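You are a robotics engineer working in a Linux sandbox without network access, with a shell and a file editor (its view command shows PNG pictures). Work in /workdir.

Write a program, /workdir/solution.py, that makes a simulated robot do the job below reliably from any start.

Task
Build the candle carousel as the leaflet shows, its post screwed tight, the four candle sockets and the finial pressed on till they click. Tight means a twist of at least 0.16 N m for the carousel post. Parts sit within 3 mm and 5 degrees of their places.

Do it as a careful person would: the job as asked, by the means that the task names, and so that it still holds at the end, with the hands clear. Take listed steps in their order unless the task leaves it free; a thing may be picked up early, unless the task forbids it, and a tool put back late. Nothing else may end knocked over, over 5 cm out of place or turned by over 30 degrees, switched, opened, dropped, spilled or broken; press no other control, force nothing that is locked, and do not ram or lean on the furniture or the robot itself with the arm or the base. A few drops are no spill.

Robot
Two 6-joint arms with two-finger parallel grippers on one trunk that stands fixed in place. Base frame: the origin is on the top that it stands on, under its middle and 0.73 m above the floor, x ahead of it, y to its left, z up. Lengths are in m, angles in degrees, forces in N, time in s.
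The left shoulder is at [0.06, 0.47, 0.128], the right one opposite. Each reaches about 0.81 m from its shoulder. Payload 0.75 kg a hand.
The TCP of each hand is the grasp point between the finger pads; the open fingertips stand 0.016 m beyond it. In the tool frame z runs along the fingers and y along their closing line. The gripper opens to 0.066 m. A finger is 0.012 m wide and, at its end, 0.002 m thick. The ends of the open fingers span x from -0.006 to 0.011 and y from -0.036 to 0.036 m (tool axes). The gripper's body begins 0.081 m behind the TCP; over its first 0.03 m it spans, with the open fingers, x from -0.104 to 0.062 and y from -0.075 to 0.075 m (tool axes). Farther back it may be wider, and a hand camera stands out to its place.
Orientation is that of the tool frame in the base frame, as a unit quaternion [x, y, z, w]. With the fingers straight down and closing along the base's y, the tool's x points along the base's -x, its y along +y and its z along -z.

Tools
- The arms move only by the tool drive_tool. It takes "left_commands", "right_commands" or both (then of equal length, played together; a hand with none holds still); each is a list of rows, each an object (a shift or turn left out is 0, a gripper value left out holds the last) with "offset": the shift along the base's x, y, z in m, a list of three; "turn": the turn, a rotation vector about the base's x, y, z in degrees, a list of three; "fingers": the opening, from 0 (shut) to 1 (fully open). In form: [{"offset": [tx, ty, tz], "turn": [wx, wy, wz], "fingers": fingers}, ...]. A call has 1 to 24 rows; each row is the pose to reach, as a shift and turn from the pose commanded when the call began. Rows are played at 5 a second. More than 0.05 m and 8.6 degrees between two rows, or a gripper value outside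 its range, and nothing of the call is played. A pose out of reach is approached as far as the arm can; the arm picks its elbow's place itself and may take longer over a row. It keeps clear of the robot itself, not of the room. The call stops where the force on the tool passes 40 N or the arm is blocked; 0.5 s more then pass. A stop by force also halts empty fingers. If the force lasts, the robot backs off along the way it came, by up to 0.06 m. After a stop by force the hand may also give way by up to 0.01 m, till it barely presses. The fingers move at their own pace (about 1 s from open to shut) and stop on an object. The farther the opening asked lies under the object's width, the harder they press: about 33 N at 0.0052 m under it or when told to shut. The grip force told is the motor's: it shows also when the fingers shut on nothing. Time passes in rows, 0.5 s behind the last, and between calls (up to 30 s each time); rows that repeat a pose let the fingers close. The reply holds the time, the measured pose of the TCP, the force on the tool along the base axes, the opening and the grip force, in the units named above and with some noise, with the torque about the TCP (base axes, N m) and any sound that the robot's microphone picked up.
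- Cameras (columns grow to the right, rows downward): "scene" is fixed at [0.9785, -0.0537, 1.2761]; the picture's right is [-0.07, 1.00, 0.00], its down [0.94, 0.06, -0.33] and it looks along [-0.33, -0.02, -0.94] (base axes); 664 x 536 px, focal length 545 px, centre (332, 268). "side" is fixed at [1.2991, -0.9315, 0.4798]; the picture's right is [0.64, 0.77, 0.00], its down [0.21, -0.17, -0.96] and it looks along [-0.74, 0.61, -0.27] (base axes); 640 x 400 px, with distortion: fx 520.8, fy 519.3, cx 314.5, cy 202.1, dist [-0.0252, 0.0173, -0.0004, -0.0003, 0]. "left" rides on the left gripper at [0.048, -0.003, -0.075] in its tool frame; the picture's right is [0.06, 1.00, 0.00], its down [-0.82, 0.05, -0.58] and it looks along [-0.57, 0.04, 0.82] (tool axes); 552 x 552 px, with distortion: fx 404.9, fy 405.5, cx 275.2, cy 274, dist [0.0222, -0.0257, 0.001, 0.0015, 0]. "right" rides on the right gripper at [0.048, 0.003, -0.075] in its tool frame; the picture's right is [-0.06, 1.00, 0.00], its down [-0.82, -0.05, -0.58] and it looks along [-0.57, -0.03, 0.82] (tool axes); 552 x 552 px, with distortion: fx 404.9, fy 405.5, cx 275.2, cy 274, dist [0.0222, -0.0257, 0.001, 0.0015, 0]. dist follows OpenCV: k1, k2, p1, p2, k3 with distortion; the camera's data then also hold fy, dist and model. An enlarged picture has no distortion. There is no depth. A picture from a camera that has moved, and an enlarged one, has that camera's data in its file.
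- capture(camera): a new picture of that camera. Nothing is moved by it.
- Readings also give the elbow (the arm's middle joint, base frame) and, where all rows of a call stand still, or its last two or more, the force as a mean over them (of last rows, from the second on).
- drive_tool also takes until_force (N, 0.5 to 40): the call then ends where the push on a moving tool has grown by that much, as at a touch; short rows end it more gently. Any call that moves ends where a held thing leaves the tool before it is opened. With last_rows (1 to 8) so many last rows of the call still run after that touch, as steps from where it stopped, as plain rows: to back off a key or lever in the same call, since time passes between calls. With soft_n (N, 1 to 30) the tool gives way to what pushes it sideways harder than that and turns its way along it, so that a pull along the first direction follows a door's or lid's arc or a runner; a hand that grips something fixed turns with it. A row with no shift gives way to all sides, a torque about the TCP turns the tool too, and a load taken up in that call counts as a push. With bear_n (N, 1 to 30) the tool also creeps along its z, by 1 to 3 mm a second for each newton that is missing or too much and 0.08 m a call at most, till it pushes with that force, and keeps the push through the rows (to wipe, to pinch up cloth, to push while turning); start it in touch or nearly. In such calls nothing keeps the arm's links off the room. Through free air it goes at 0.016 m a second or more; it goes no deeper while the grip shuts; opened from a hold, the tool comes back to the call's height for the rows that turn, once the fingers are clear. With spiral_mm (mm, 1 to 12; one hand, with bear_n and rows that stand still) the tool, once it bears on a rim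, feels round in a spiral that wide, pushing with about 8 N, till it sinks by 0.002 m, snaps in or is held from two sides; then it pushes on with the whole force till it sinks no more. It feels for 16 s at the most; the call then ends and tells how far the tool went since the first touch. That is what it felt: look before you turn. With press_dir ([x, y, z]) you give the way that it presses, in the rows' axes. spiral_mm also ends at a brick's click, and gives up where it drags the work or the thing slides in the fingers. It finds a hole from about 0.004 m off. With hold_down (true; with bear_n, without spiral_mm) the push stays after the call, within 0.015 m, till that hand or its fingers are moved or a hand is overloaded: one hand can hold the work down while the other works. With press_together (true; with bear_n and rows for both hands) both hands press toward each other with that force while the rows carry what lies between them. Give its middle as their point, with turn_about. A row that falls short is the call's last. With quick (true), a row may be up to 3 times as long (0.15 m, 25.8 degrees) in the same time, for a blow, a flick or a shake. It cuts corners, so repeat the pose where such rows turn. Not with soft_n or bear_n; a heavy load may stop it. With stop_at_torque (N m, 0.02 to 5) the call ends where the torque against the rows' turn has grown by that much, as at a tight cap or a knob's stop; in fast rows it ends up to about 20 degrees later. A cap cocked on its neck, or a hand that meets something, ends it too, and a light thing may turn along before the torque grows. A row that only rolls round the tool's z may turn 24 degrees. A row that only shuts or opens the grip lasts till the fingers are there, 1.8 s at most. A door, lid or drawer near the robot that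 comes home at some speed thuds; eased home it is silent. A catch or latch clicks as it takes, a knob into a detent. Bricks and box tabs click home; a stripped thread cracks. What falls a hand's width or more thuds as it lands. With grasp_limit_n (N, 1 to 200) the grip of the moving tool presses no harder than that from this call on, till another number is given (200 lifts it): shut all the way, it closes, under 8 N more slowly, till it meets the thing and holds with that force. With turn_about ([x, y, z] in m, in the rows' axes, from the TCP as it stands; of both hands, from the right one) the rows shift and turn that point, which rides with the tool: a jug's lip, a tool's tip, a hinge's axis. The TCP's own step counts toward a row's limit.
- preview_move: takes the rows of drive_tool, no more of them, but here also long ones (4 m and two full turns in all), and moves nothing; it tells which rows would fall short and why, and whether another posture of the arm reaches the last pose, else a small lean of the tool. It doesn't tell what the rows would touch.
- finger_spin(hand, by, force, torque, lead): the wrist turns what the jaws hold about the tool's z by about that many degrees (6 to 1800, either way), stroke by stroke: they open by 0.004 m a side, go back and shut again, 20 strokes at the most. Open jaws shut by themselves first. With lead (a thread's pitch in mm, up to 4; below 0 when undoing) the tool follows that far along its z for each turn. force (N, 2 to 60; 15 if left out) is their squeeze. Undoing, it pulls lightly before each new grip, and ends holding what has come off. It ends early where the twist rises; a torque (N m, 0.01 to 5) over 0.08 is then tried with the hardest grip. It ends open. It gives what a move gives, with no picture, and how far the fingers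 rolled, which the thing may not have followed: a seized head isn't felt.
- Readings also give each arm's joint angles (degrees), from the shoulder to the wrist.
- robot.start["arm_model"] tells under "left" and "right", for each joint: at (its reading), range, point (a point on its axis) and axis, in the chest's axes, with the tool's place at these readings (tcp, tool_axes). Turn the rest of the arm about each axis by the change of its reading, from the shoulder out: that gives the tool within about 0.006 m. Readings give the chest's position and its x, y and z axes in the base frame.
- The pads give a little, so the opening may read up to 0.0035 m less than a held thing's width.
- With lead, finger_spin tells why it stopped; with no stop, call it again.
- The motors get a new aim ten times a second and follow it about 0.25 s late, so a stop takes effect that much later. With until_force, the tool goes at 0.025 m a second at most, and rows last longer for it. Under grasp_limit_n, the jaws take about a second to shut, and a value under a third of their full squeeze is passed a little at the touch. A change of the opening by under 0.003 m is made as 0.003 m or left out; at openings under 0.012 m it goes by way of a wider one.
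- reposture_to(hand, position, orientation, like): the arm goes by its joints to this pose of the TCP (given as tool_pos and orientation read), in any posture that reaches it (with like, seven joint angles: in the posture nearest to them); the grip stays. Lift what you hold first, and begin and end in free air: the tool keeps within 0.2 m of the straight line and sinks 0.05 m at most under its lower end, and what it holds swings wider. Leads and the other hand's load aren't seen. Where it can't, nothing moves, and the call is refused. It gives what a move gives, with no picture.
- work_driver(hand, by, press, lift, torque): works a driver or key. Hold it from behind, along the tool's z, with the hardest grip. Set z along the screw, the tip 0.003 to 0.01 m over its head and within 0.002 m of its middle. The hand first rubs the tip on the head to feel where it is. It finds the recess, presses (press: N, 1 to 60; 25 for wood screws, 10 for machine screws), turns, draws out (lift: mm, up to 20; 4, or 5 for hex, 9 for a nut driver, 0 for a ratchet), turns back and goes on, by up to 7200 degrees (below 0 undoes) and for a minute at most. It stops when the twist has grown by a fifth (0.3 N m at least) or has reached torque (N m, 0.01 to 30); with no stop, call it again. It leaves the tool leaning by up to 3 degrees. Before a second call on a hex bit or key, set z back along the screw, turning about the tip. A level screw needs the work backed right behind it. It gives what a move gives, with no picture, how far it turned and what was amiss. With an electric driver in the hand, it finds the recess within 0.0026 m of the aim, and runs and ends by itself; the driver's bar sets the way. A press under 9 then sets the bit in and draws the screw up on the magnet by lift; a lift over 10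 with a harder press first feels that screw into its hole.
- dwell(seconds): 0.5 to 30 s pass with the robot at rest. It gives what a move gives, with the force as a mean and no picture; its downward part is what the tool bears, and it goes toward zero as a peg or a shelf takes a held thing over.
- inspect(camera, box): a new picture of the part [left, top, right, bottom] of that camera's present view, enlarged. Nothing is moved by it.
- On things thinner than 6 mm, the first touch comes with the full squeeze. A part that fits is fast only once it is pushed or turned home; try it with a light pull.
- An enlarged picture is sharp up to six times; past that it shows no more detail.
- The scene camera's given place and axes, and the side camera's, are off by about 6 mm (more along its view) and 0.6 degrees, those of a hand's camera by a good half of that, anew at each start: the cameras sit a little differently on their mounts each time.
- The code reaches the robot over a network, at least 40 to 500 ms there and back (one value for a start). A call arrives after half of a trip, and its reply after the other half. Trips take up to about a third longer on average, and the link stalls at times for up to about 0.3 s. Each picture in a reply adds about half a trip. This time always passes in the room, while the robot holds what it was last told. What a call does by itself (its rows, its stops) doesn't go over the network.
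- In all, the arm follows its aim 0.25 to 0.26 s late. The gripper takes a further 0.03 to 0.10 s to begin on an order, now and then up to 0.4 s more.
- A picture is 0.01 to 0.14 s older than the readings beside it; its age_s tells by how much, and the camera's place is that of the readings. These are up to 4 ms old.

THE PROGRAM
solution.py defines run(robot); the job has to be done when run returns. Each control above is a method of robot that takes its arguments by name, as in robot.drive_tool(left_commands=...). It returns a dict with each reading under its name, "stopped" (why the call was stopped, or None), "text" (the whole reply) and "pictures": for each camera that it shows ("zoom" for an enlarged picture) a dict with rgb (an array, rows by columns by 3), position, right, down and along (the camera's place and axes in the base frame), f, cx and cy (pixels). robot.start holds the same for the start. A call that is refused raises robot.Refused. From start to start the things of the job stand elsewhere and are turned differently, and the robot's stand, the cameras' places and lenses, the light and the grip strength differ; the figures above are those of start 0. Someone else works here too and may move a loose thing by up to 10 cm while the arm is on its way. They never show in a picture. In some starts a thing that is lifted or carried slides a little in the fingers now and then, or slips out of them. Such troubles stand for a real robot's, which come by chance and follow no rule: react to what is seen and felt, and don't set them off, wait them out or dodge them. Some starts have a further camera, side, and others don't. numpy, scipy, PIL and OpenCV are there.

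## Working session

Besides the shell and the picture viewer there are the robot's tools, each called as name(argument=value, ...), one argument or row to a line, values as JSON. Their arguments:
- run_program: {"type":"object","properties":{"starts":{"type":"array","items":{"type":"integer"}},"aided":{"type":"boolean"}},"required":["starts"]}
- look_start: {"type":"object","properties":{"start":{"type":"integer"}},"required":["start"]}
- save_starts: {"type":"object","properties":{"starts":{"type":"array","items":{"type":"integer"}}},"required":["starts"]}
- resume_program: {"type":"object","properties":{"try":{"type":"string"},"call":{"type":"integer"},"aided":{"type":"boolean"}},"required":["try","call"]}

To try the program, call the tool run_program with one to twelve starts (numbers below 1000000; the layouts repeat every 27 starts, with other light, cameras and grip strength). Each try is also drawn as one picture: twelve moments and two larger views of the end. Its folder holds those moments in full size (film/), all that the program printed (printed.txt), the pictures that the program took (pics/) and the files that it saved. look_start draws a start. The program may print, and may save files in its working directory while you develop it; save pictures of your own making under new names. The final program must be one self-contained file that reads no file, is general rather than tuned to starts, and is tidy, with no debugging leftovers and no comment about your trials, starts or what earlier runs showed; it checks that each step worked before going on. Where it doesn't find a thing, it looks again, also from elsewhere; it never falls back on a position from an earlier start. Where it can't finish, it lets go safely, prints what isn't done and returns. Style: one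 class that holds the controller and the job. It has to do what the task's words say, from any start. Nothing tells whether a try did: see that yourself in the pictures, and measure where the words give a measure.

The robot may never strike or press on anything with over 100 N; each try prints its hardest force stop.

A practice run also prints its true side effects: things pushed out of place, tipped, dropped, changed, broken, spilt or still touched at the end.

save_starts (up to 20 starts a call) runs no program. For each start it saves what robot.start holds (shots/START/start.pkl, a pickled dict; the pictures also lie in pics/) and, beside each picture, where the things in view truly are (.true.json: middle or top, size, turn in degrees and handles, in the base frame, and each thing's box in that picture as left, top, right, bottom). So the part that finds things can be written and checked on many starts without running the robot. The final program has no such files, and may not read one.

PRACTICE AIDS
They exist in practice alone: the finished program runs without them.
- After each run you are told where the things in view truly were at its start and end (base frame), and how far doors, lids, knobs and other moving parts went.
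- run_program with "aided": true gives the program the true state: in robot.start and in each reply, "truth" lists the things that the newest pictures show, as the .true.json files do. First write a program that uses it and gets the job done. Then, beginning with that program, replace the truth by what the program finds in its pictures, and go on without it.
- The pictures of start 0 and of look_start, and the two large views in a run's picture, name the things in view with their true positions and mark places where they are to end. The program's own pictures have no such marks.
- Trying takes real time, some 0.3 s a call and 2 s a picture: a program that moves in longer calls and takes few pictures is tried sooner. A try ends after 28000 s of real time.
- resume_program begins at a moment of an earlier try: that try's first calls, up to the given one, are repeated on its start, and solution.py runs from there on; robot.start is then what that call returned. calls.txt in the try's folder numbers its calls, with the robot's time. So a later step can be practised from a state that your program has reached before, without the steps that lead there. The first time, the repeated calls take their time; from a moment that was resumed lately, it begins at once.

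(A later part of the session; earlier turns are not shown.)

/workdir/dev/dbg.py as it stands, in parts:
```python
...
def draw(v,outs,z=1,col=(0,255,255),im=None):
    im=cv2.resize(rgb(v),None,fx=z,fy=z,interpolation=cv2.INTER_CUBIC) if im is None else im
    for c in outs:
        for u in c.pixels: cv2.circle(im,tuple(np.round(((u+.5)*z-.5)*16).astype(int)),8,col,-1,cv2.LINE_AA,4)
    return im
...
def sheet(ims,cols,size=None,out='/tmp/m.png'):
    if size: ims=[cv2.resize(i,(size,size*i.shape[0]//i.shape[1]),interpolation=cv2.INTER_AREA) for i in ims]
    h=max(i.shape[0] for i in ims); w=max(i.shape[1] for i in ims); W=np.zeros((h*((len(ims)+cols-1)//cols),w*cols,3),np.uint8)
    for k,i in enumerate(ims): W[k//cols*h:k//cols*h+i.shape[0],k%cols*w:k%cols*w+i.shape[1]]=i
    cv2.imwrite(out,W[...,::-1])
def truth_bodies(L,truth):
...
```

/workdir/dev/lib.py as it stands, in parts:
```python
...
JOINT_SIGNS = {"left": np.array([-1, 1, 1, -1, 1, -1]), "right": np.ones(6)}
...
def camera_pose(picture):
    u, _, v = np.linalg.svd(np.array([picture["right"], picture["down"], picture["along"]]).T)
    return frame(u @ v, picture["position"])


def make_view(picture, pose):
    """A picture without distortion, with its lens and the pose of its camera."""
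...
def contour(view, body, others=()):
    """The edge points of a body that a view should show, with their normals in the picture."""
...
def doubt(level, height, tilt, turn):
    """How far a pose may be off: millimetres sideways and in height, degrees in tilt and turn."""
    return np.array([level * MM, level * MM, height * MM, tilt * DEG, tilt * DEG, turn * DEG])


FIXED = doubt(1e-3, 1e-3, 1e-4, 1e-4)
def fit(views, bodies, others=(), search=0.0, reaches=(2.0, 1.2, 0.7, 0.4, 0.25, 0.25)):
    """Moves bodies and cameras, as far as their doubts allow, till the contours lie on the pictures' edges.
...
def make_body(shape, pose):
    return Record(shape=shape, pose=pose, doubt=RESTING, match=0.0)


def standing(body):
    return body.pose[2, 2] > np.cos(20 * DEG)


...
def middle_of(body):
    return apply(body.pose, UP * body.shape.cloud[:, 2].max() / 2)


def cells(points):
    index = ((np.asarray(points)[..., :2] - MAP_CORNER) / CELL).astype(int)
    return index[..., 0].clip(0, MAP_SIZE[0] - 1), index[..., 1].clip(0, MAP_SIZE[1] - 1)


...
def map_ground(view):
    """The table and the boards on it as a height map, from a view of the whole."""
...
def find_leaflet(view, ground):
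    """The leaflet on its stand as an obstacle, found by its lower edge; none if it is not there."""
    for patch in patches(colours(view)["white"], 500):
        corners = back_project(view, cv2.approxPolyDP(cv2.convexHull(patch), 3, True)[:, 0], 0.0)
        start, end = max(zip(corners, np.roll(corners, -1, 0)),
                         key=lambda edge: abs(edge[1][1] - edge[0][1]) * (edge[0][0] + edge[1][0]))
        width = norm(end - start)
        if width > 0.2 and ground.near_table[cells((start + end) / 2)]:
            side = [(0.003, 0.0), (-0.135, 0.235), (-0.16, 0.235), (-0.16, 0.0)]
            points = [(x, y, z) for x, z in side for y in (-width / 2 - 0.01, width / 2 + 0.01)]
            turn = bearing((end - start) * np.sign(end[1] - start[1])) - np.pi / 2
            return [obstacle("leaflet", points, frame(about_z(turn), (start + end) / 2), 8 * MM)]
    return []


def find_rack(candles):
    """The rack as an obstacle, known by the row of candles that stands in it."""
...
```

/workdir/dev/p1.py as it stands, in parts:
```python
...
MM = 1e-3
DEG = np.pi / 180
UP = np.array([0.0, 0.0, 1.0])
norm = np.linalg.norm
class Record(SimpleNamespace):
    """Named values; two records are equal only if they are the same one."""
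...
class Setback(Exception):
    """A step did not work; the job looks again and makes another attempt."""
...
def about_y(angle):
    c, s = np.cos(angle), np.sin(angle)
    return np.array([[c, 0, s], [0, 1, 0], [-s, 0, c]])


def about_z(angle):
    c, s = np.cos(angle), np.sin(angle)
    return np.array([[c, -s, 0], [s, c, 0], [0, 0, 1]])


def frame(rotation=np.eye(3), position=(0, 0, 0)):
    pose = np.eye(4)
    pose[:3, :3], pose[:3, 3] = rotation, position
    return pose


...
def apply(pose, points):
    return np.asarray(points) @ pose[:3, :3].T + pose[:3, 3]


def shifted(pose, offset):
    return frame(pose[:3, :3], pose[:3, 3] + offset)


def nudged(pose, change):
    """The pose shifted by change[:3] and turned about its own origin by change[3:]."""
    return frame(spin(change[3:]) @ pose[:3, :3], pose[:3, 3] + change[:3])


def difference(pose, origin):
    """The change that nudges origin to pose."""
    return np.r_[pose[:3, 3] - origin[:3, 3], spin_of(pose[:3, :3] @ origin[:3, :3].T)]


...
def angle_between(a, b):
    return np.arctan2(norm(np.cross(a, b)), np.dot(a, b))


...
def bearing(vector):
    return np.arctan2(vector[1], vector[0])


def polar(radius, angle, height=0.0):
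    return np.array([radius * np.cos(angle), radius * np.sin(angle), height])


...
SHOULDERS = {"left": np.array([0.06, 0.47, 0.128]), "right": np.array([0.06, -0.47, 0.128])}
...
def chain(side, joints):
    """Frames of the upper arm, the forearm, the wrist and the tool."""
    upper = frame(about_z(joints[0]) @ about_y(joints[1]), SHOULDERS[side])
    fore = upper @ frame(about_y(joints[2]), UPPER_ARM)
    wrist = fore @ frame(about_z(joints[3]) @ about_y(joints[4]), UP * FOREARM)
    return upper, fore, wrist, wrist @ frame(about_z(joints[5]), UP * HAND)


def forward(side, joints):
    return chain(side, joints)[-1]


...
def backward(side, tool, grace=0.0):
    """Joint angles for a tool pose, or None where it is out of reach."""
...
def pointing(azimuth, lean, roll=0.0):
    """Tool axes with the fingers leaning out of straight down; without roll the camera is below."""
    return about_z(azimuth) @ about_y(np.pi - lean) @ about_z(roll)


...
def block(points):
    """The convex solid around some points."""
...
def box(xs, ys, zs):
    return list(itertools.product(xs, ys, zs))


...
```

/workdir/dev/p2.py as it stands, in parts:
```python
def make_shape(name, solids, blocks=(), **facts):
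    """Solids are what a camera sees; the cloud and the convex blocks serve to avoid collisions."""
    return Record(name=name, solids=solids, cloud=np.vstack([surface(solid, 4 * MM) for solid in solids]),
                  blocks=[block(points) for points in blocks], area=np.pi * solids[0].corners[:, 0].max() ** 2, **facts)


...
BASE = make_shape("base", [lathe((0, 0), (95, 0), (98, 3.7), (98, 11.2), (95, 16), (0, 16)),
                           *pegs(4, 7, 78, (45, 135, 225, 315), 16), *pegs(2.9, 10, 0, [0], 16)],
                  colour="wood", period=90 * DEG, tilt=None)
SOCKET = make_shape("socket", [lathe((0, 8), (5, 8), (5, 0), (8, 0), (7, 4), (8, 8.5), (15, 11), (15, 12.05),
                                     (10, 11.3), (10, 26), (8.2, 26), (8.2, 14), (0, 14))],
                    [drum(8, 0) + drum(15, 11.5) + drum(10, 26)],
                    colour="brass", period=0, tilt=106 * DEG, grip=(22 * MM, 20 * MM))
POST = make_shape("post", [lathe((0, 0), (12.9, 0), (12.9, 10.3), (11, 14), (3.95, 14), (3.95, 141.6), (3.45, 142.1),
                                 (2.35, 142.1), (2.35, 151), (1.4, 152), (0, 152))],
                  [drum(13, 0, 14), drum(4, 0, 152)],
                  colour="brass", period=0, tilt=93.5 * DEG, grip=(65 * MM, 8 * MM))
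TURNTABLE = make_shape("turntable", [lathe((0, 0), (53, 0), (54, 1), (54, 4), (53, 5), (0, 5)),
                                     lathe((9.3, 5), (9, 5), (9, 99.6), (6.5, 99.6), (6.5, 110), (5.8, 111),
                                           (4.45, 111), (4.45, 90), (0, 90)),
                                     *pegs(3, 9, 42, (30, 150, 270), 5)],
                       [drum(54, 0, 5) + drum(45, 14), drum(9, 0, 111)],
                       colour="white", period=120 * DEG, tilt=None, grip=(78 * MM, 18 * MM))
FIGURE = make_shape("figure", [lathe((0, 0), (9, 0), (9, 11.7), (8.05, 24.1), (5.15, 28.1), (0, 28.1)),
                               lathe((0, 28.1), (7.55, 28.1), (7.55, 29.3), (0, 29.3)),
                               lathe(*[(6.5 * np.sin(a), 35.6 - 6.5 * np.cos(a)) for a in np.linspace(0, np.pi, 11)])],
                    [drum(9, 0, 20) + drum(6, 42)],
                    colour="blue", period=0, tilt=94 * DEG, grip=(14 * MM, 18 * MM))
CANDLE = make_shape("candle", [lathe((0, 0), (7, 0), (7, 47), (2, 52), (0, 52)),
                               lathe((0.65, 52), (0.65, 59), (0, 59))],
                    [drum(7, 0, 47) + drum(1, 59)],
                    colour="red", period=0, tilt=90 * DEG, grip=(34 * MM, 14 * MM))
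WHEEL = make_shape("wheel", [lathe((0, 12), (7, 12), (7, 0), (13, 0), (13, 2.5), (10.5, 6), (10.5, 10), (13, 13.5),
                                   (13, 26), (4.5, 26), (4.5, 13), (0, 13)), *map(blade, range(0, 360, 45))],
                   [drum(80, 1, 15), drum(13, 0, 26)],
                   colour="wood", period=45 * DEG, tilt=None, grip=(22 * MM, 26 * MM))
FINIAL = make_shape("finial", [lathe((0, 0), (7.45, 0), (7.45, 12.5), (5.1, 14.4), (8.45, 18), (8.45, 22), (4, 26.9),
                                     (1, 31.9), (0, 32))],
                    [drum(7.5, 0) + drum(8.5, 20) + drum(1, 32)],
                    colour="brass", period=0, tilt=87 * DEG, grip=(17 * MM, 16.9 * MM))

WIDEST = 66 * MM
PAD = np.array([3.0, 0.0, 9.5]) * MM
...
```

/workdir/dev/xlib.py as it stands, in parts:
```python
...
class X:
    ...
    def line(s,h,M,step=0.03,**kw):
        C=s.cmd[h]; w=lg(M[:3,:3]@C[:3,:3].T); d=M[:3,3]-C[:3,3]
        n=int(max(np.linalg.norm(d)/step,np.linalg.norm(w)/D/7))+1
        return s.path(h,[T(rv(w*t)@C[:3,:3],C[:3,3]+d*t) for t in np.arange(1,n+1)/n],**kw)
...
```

```bash
cd /workdir/dev; python - <<'E'
s=open('p2.py').read()
i=s.index('WIDEST = ')
s=s[:i]+'''

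def limb(margin, *corners):
    """A piece of the robot, with the room that it needs around it."""
    blocks = [block(points) for points in corners]
    return Record(solids=blocks, blocks=blocks, cloud=np.vstack([solid.vertices for solid in blocks]), margin=margin * MM)


WIDEST = 66 * MM
PAD = np.array([3.0, 0.0, 10.0]) * MM
PALM = limb(3, box((-22, 20), (-78, 78), (-97, -75)), box((20, 62), (-17, 17), (-95, -72)),
            [(x, y, z) for x, z in ((-40, -97), (-105, -97), (-117, -115), (-100, -135), (-40, -135)) for y in (-27, 27)],
            box((-42, 22), (-32, 32), (-200, -97)))
FINGERS = [limb(0.5, *[[(x, side * y, z) for z, xs, ys in sections for x in xs for y in ys] for sections in (
    ((15, (-2, 8), (0, 3)), (0, (-7, 12), (0.5, 10)), (-52, (-29, 29), (3, 27))),
    ((-52, (-23, 23), (2, 33)), (-75, (-23, 23), (2, 33))))]) for side in (-1, 1)]
LINKS = [limb(6, box((-32, 90), (-40, 40), (100, 330))), limb(6, box((-32, 32), (-36, 36), (-30, 325)))]


def limbs(side, joints, opening):
    """The two fingers, the palm and the links of an arm as bodies."""
    upper, fore, _, tool = chain(side, joints)
    poses = [tool @ frame(position=(0, way * opening / 2, 0)) for way in (-1, 1)] + [tool, upper, fore]
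    return [Record(shape=shape, pose=pose) for shape, pose in zip([*FINGERS, PALM, *LINKS], poses)]


'''
s=s.replace("area=np.pi * solids[0].corners[:, 0].max() ** 2, **facts)","height=max(s.pieces[-1][:, 2].max() for s in solids),\n                  area=np.pi * solids[0].corners[:, 0].max() ** 2, margin=0.0, **facts)").replace("grip=(65 * MM, 8 * MM)","grip=(45 * MM, 8 * MM)")
s=s.replace("height=max(s.pieces[-1][:, 2].max() for s in solids)","height=max(np.vstack(s.pieces)[:, 2].max() for s in solids)")
open('p2.py','w').write(s)
E
cat > p5.py <<'E'


# ---------------------------------------------------------------------------- planning

FAR = 0.04
STAND_OFF = 0.05
GAPE = 9 * MM


def make_room(bodies, ground):
    """What an arm has to keep clear of."""
    points = np.vstack([ground.rim, *(apply(body.pose, body.shape.cloud) for body in bodies)])
    points = points[points[:, 2] > 2 * MM]
    return Record(points=points, squares=(points ** 2).sum(1), ground=ground)


def slack(room, bodies):
    """How much more room than they need some bodies have, up to FAR."""
    least = FAR
    for body in bodies:
        for solid in body.shape.blocks:
            corners, centre = apply(body.pose, solid.vertices), apply(body.pose, solid.centre)
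            reach = solid.radius + max(least, 0) + body.shape.margin
            near = room.points[room.squares - room.points @ (2 * centre) < reach ** 2 - centre @ centre]
            gap = (corners[:, 2] - room.ground.height[cells(corners)]).min() + 1.5 * MM
            if len(near):
                normals = body.pose[:3, :3] @ solid.planes[:, :3].T
                gap = min(gap, (normals.T @ near.T + (solid.planes[:, 3] - body.pose[:3, 3] @ normals)[:, None]).max(0).min())
            least = min(least, gap - body.shape.margin)
    return least


def awkwardness(joints):
    """A cost for a posture: the elbow and the wrist should be bent, and the forearm not twisted."""
    _, _, elbow, twist, wrist, roll = joints / DEG
    return (max(0, 55 - elbow) / 20) ** 2 + (max(0, 32 - wrist) / 16) ** 2 + (twist / 70) ** 2 + (roll / 160) ** 2


def grasp(shape, lean):
    """The pose of the tool on a part, with the fingers leaning off the part's axis."""
    axes = pointing(0, lean)
    return frame(axes, UP * shape.grip[0] - axes @ PAD)


def squared(pose):
    """The pose turned about its z axis till its y axis is level."""
    axis = pose[:3, 2]
    return frame(about_z(bearing(axis)) @ about_y(angle_between(axis, UP)), pose[:3, 3])


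def backed_off(tool, distance):
    return shifted(tool, -distance * tool[:3, 2])


def best_hold(side, lean, body, rise, room):
    """The best way for an arm to hold a body with a lean, come and go, and raise it; None if there is none."""
    upright = abs(body.pose[2, 2]) > np.cos(30 * DEG)
    turns = np.arange(0, 360, 12) if upright else [0, -10, 10, 180, 170, 190]
    ways, best = [], None
    pose, grip = squared(body.pose), grasp(body.shape, lean * DEG)
    for turn in turns:
        tool = pose @ frame(about_z(turn * DEG)) @ grip
        joints = backward(side, tool) if tool[2, 2] < -np.cos(67 * DEG) else None
        if joints is not None:
            ways.append((awkwardness(joints) + 2 * (1 + tool[2, 2]) ** 2 + 20 * tool[2, 1] ** 2, tool, joints))
    for cost, tool, joints in sorted(ways, key=lambda way: way[0]):
        if best and cost > best.cost:
            break
        others = [backed_off(tool, STAND_OFF * share) for share in (1, 0.3, 0.6)]
        others += [shifted(tool, UP * rise * share) for share in (1, 0.5)]
        postures = [joints] + [backward(side, other) for other in others]
        least = FAR if all(posture is not None for posture in postures) else -1
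        for posture in postures:
            if least > 0:
                least = min(least, slack(room, limbs(side, posture, body.shape.grip[1] + GAPE)))
        if least > 0:
            cost += (max(0, 4 * MM - least) / (3 * MM)) ** 2 + awkwardness(postures[4]) / 3
            if not best or cost < best.cost:
                best = Record(side=side, lean=lean * DEG, tool=tool, joints=joints, cost=cost, slack=least)
    return best


def all_holds(body, rise, room, choices=None):
    """The best hold on a body for each arm and lean that has one."""
    choices = itertools.product(SHOULDERS, range(-175, 180, 5)) if choices is None else choices
    found = {choice: best_hold(*choice, body, rise, room) for choice in choices}
    return {choice: hold for choice, hold in found.items() if hold}


def best_carry(here, there):
    """The cheapest pair of holds with the same arm and lean, as (cost, first hold, second hold)."""
    pairs = [(here[choice].cost + there[choice].cost + (choice[1] < 10), here[choice], there[choice])
             for choice in here if choice in there]
    return min(pairs, key=lambda pair: pair[0], default=(np.inf, None, None))


def lifted(side, joints, height):
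    """The posture with the tool raised to a height, drawn in toward the shoulder as far as needed."""
    tool = forward(side, joints)
    for pull in np.arange(0, 0.25, 0.01):
        posture = backward(side, shifted(tool, polar(-pull, joints[0], max(0, height - tool[2, 3]))), 3 * DEG)
        if posture is not None:
            return posture
    return joints


def straight(side, start, end):
    """Postures that take the tool along a straight line."""
    change = difference(end, start)
    count = int(max(norm(change[:3]) / 0.01, norm(change[3:]) / (4 * DEG))) + 1
    postures = [backward(side, nudged(start, change * (k + 1) / count), 9 * DEG) for k in range(count)]
    if any(posture is None for posture in postures):
        raise Setback("a place is out of reach")
    return postures


def spaced(side, route, pace, turn=5 * DEG):
    """Postures along a route, evenly spaced so that no step of the tool is longer than a pace or a turn."""
    fine = np.vstack([np.linspace(a, b, int(np.abs(b - a).max() / (3 * DEG)) + 1, endpoint=False)
                      for a, b in zip(route, route[1:])] + [route[-1]])
    poses = [forward(side, joints) for joints in fine]
    steps = [difference(b, a) for a, b in zip(poses, poses[1:])]
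    marks = np.cumsum([0] + [max(norm(step[:3]) / pace, norm(step[3:]) / turn, 1e-9) for step in steps])
    return np.array([np.interp(np.linspace(0, marks[-1], int(marks[-1]) + 2), marks, column) for column in fine.T]).T


def find_route(side, start, end, slack_at, wanted):
    """The lowest way from one posture to another that keeps the wanted distance from things."""
    best = (-np.inf, None)
    ends = [(forward(side, joints)[:3, 3], slack_at(joints)) for joints in (start, end)]
    for height in (0.0, 0.12, 0.16, 0.2, 0.24, 0.28, 0.33, 0.38):
        route = [start, lifted(side, start, height), lifted(side, end, height), end]
        spare = FAR
        for joints in spaced(side, route, 0.015):
            place = forward(side, joints)[:3, 3]
            needed = min(wanted, *(free - 1 * MM + 0.1 * norm(place - point) for point, free in ends))
            free = slack_at(joints)
            spare = min(spare, free - needed if free > min(0, needed) else free - wanted - FAR)
            if spare < best[0]:
                break
        best = max(best, (spare, route), key=lambda entry: entry[0])
        if spare >= 0:
            break
    if best[0] < -wanted - FAR:
        raise Setback("there is no free way for the arm")
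    return best[1][1:]

E
cat > t_plan.py <<'E'
import sys,pickle,time
import lib as L
from lib import *
from dbg import *
np.set_printoptions(linewidth=200,suppress=True,precision=3)
def show(c): return '-' if c[1] is None else '%s%d c%.1f(%.0f,%.0f)'%(c[1].side[0],round(c[1].lean/DEG),c[0],c[1].slack*1e3,c[2].slack*1e3)
for s in (0,1,3,4,8,11,15,16):
    log=pickle.load(open(f'runs/010_start{s}/log.pkl','rb')); B=truth_bodies(L,log[0]['truth']); p=log[0]['pictures']['scene']; v=make_view(p,camera_pose(p)); v.doubt=doubt(6,10,.6,.6)
    big=[b for b in B if b.shape in(BASE,TURNTABLE,WHEEL)]; fit([v],big,B,search=.03,reaches=(8,6,4,3,2)); v.doubt=FIXED
    g=map_ground(v); fx=find_leaflet(v,g)+find_rack([b for b in B if b.shape is CANDLE]); t=time.time()
    base=[b for b in B if b.shape is BASE][0]; P=base.pose; built=[]; print('start',s,P[:2,3])
    at=lambda r,a,z:P@frame(position=polar(r*MM,a*DEG,z*MM))
    for shape,seats,rise in((SOCKET,[at(78,45+90*k,16) for k in range(4)],.02),(POST,[at(0,0,16)],.025),(TURNTABLE,[at(0,0,30)],.15),(FIGURE,[at(42,30+120*k,35) for k in range(3)],.02),
        (CANDLE,[at(78,45+90*k,30) for k in range(4)],.025),(WHEEL,[at(0,0,129.6)],.05),(FINIAL,[at(0,0,158)],.02)):
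        mine=[b for b in B if b.shape is shape]; room=make_room(B+fx+built,g); H=[all_holds(b,.03,room) for b in mine]
        B=[b for b in B if b not in mine]; new=[make_body(shape,p) for p in seats]; built+=new; room=make_room(B+fx+built,g); G=[all_holds(b,rise,room) for b in new]
        def rng(h):
            return '/'.join('%s%d..%d'%(sd[0],min(k[1] for k in h if k[0]==sd),max(k[1] for k in h if k[0]==sd)) for sd in SHOULDERS if any(k[0]==sd for k in h)) or 'NONE'
        if s in(0,3): print(' ',shape.name,'pick',[('' if standing(b) else 'L')+rng(h) for b,h in zip(mine,H)],'seat',[rng(h) for h in G])
        print('  ',shape.name,[show(min((best_carry(h,k) for k in G),key=lambda c:c[0])) for h in H],'noseat',sum(not k for k in G),'nopick',sum(not k for k in H)) if s in(0,3) or not all(G+H) else 0
    print('  %.1fs'%(time.time()-t))
E
cat p1.py p2.py p3.py p4.py p5.py > lib.py; python t_plan.py
```

```text
start 0 [0.464 0.068]
  socket pick ['r-45..65', 'r-50..60', 'Lr-110..110', 'r-45..45'] seat ['l-50..60/r-50..65', 'l-55..65/r-50..65', 'l-55..65', 'l-55..65/r-55..60']
   socket ['r15 c0.1(3,3)', 'r25 c0.4(3,3)', '-', 'r15 c0.1(4,3)'] noseat 0 nopick 0
  post pick ['l-60..65/r-60..65'] seat ['l-65..65/r-65..65']
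   post ['r40 c1.5(4,3)'] noseat 0 nopick 0
  turntable pick ['l-65..65'] seat ['l-65..65/r-65..65']
   turntable ['l30 c0.1(4,4)'] noseat 0 nopick 0
  figure pick ['r-50..60', 'r-50..65', 'r-50..60'] seat ['l-50..60/r-60..65', 'l-60..65/r-60..65', 'l-60..65']
   figure ['r25 c0.5(4,4)', 'r25 c0.7(4,4)', 'r30 c0.1(4,4)'] noseat 0 nopick 0
  candle pick ['r-60..65', 'r-60..65', 'r-60..65', 'r-60..65'] seat ['l-50..60/r-60..65', 'l-55..60/r-60..65', 'l-60..65', 'l-65..65/r-55..60']
   candle ['r20 c0.0(4,4)', 'r20 c0.0(4,4)', 'r20 c0.0(4,4)', 'r20 c0.0(4,4)'] noseat 0 nopick 0
  wheel pick ['l-55..65'] seat ['l-65..65/r-65..65']
   wheel ['l20 c0.1(4,4)'] noseat 0 nopick 0
  finial pick ['Ll-115..120'] seat ['l-65..65/r-65..65']
   finial ['-'] noseat 0 nopick 0
  17.3s
start 1 [0.482 0.032]
  17.8s
start 3 [0.487 0.049]
  socket pick ['r-55..65', 'r-50..55', 'r-55..65', 'r-50..65'] seat ['r-55..65', 'r50..60', 'r-55..65', 'r-55..65']
   socket ['r15 c0.1(3,3)', 'r25 c0.4(3,3)', 'r15 c0.1(3,3)', 'r15 c0.1(3,3)'] noseat 0 nopick 0
  post pick ['r-60..65'] seat ['r-65..65']
   post ['r30 c0.8(4,4)'] noseat 0 nopick 0
  turntable pick ['l-65..65'] seat ['r-65..65']
   turntable ['-'] noseat 0 nopick 0
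  figure pick ['r-45..60', 'Lr-120..115', 'r-50..60'] seat ['r-60..65', 'NONE', 'r-60..65']
   figure ['r30 c0.9(3,4)', 'r50 c2.6(2,4)', 'r25 c0.2(4,4)'] noseat 1 nopick 0
  candle pick ['r-60..65', 'r-60..65', 'r-60..65', 'r-60..65'] seat ['r-60..65', 'l65..65', 'r-60..65', 'r-65..65']
   candle ['r15 c0.0(4,4)', 'r15 c0.0(4,4)', 'r15 c0.0(4,4)', 'r15 c0.0(4,4)'] noseat 0 nopick 0
  wheel pick ['l-55..65'] seat ['r-65..65']
   wheel ['-'] noseat 0 nopick 0
  finial pick ['Ll-130..140'] seat ['r-65..65']
   finial ['-'] noseat 0 nopick 0
  15.3s
start 4 [0.446 0.077]
  19.5s
start 8 [0.494 0.08 ]
  17.3s
start 11 [ 0.477 -0.019]
   finial ['-'] noseat 0 nopick 1
  16.0s
start 15 [0.458 0.054]
  18.8s
start 16 [0.471 0.081]
  18.7s
```

```bash
cd /workdir/dev; cat > t1.py <<'E'
import pickle
from lib import *
import lib as L
from dbg import *
ims=[]
for s in (0,3):
    st=pickle.load(open(f'shots/{s}/start.pkl','rb'))
    for cam in ('side','scene'):
        if cam not in st['pictures']: continue
        p=st['pictures'][cam]; v=make_view(p,camera_pose(p))
        if cam=='scene': g=map_ground(v); fx=find_leaflet(v,g)
    for cam in ('side','scene'):
        if cam not in st['pictures']: continue
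        p=st['pictures'][cam]; v=make_view(p,camera_pose(p)); B=list(fx)
        for side in SHOULDERS: B+=limbs(side,np.delete(st[side+'_joint angles'],2)*DEG*JOINT_SIGNS[side],.066)[3:]
        v.image=255*(v.image/255)**.55
        im=draw(v,[contour(v,b) for b in B],z=2); ims.append(im[0:500,:1280] if cam=='scene' else im[60:560,:1280])
sheet(ims[:3],1,1200)
E
python t1.py
```

```text
(no output)
```

View /tmp/m.png

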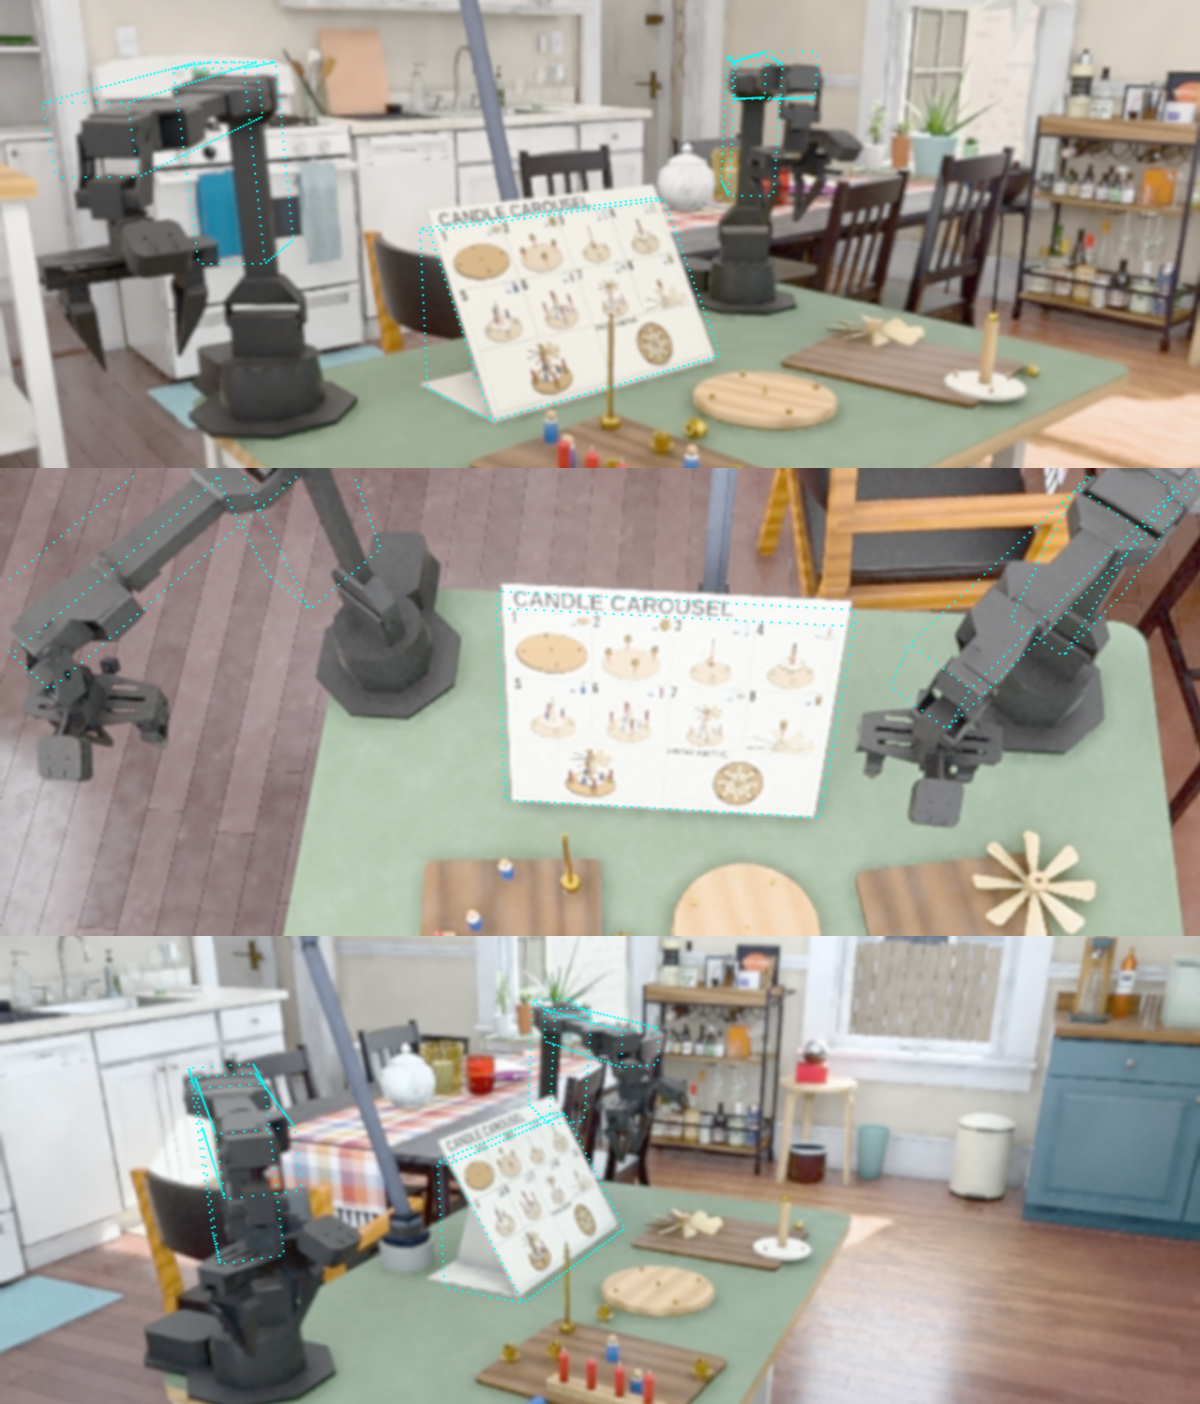

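```bash
cd /workdir/dev; python - <<'E'
s=open('p2.py').read()
s=s.replace("LINKS = [limb(6, box((-32, 90), (-40, 40), (100, 330))), limb(6, box((-32, 32), (-36, 36), (-30, 325)))]",
"""LINKS = [limb(4, box((-18, 18), (-18, 18), (60, 300)), box((-20, 85), (-40, 40), (275, 325))),
         limb(4, box((-22, 22), (-25, 25), (0, 200)), box((-30, 30), (-36, 36), (200, 325)))]""")
open('p2.py','w').write(s)
s=open('p4.py').read()
s=s.replace("""            side = [(0.003, 0.0), (-0.135, 0.235), (-0.16, 0.235), (-0.16, 0.0)]
            points = [(x, y, z) for x, z in side for y in (-width / 2 - 0.01, width / 2 + 0.01)]
""","""            side = [(0.002, 0.0), (-0.147, 0.259), (-0.151, 0.256), (-0.003, 0.0)]
            points = [(x, y, z) for x, z in side for y in (-width / 2, width / 2)]
""")
open('p4.py','w').write(s)
E
cat p1.py p2.py p3.py p4.py p5.py > lib.py
cat > t1.py <<'E'
import pickle
from lib import *
from dbg import *
np.set_printoptions(linewidth=200,suppress=True,precision=3)
for s in (0,1,3,4,8,11,15,16):
    log=pickle.load(open(f'runs/010_start{s}/log.pkl','rb')); B=truth_bodies(L:=__import__('lib'),log[0]['truth']); p=log[0]['pictures']['scene']; v=make_view(p,camera_pose(p)); v.doubt=doubt(6,10,.6,.6)
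    big=[b for b in B if b.shape in(BASE,TURNTABLE,WHEEL)]; fit([v],big,B,search=.03,reaches=(8,6,4,3,2)); v.doubt=FIXED
    g=map_ground(v); f=find_leaflet(v,g)[0]; P=f.pose; f.doubt=doubt(5,.5,5,2); fit([v],[f],reaches=(20,12,6,4,3))
    print(s,P[:2,3],np.ptp(f.shape.cloud[:,1]).round(3),difference(f.pose,P)/np.repeat([MM,DEG],3),round(f.match,2))
E
python t1.py; sed -i 's/if s in(0,3): print(/if s in(3,): print(/; s/if s in(0,3) or/if s in(3,) or/' t_plan.py; python t_plan.py
```

```text
0 [ 0.279 -0.052] 0.42 [ 1.206  1.501  0.228 -0.469 -1.955  0.348] 0.87
1 [0.268 0.044] 0.422 [-0.626 -0.142  0.294 -0.498 -1.569  0.194] 0.91
3 [0.273 0.15 ] 0.421 [-0.583  1.317  0.112  0.088 -2.617 -0.351] 0.88
4 [ 0.283 -0.024] 0.42 [ 1.323  1.61   0.183  0.769 -1.677  0.111] 0.88
8 [ 0.257 -0.02 ] 0.42 [ 0.065 -0.879  0.171  0.888 -2.16  -0.722] 0.86
11 [ 0.264 -0.147] 0.422 [ 3.009  0.568  0.179 -0.636 -1.852  0.286] 0.9
15 [ 0.277 -0.019] 0.421 [-0.093  0.443  0.268 -0.369 -1.139  0.164] 0.95
16 [0.278 0.029] 0.417 [-1.219  0.899  0.111  1.475 -1.275 -0.913] 0.8
start 0 [0.464 0.068]
  20.2s
start 1 [0.482 0.032]
  19.8s
start 3 [0.487 0.049]
  socket pick ['r-55..65', 'r-50..55', 'r-55..65', 'r-50..65'] seat ['l-50..60/r-55..65', 'l-55..65/r50..60', 'l-55..65/r-55..65', 'l-55..65/r-55..65']
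   socket ['r15 c0.1(3,3)', 'r25 c0.4(3,3)', 'r15 c0.1(3,3)', 'r15 c0.1(3,3)'] noseat 0 nopick 0
  post pick ['r-60..65'] seat ['l-65..65/r-65..65']
   post ['r30 c0.8(4,4)'] noseat 0 nopick 0
  turntable pick ['l-65..65'] seat ['l-65..65/r-65..65']
   turntable ['l35 c0.2(4,4)'] noseat 0 nopick 0
  figure pick ['r-45..60', 'Lr-120..115', 'r-50..60'] seat ['r-60..65', 'l-60..65', 'l-60..65/r-60..65']
   figure ['r30 c0.9(3,4)', 'r50 c2.6(2,4)', 'r25 c0.2(4,4)'] noseat 0 nopick 0
  candle pick ['r-60..65', 'r-60..65', 'r-60..65', 'r-60..65'] seat ['r-60..65', 'l-60..65', 'l-60..65/r-60..65', 'l-60..65/r-65..65']
   candle ['r15 c0.0(4,4)', 'r15 c0.0(4,4)', 'r15 c0.0(4,4)', 'r15 c0.0(4,4)'] noseat 0 nopick 0
  wheel pick ['l-55..65'] seat ['l-65..65/r-65..65']
   wheel ['l25 c0.5(4,4)'] noseat 0 nopick 0
  finial pick ['Ll-130..140'] seat ['l-65..65/r-65..65']
   finial ['-'] noseat 0 nopick 0
  19.5s
start 4 [0.446 0.077]
  21.8s
start 8 [0.494 0.08 ]
  20.2s
start 11 [ 0.477 -0.019]
   finial ['-'] noseat 0 nopick 1
  25.0s
start 15 [0.458 0.054]
  24.7s
start 16 [0.471 0.081]
  24.2s
```

```bash
cd /workdir/dev; sed -i 's/side = \[(0.002, 0.0), (-0.147, 0.259), (-0.151, 0.256), (-0.003, 0.0)\]/side = [(0.002, 0.0), (-0.155, 0.255), (-0.16, 0.252), (-0.003, 0.0)]/' p4.py; cat p1.py p2.py p3.py p4.py p5.py > lib.py
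cat > t1.py <<'E'
import pickle,json,glob
from lib import *
import lib as L
from dbg import *
for s in range(17):
    tr=json.load(open(glob.glob(f'shots/{s}/pics/*scene.true.json')[0])); tr=tr if isinstance(tr,list) else tr[list(tr)[0]]
    out=''
    for b in truth_bodies(L,tr):
        sd='left' if b.shape in(FINIAL,WHEEL,TURNTABLE) else 'right'; d=middle_of(b)-SHOULDERS[sd]
        if not standing(b): out+=' %s(%.2f,%.2f,%.0f) d%.2f a%d t%d|'%(b.shape.name[:3],*middle_of(b)[:2],middle_of(b)[2]*1e3,norm(d[:2]),round(((bearing(b.pose[:3,2])-bearing(d))/DEG+180)%360-180),round(angle_between(b.pose[:3,2],UP)/DEG))
    print(s,out)
E
python t1.py
```

```text
Traceback (most recent call last):
  File "/workdir/dev/t1.py", line 8, in <module>
    for b in truth_bodies(L,tr):
             ~~~~~~~~~~~~^^^^^^
  File "/workdir/dev/dbg.py", line 18, in truth_bodies
    for t in truth:
             ^^^^^
TypeError: 'float' object is not iterable
```

```bash
cd /workdir/dev; sed -i "s/tr=tr if isinstance(tr,list) else tr\[list(tr)\[0\]\]/tr=[v for v in tr.values() if isinstance(v,list) and v and isinstance(v[0],dict)][0]/" t1.py; python t1.py
```

```text
0  soc(0.49,-0.10,13) d0.57 a-132 t106| fin(0.64,0.47,8) d0.58 a-54 t87|
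1  fig(0.55,-0.41,8) d0.49 a-111 t94| soc(0.47,-0.40,13) d0.41 a-84 t106| fin(0.65,0.50,8) d0.59 a155 t87|
2  fin(0.62,0.37,18) d0.57 a-29 t87|
3  fig(0.47,-0.41,8) d0.42 a-107 t94| fin(0.64,0.47,18) d0.58 a13 t84|
4  fig(0.63,-0.39,8) d0.58 a89 t94| fin(0.58,0.44,18) d0.52 a-103 t87|
5  fin(0.66,0.40,18) d0.60 a97 t87|
6  fin(0.59,0.32,18) d0.55 a96 t87|
7  fin(0.58,0.37,18) d0.53 a-102 t87|
8  soc(0.53,-0.40,13) d0.48 a-147 t106| fin(0.64,0.41,18) d0.58 a-65 t87|
9  fig(0.60,-0.40,8) d0.55 a97 t94| fig(0.44,-0.41,8) d0.39 a-118 t94| fin(0.61,0.43,18) d0.55 a1 t87|
10  fig(0.43,-0.40,8) d0.38 a-94 t95| fin(0.59,0.47,18) d0.53 a135 t87|
11  fin(0.71,0.33,8) d0.66 a72 t87|
12  fin(0.69,0.40,8) d0.64 a-118 t87|
13  fig(0.57,-0.39,8) d0.52 a81 t94| fin(0.69,0.47,18) d0.62 a160 t87|
14  fin(0.63,0.35,18) d0.58 a-52 t87|
15  soc(0.42,-0.40,13) d0.37 a125 t106| fin(0.56,0.47,18) d0.50 a119 t87|
16  fin(0.62,0.42,18) d0.57 a80 t87|
```

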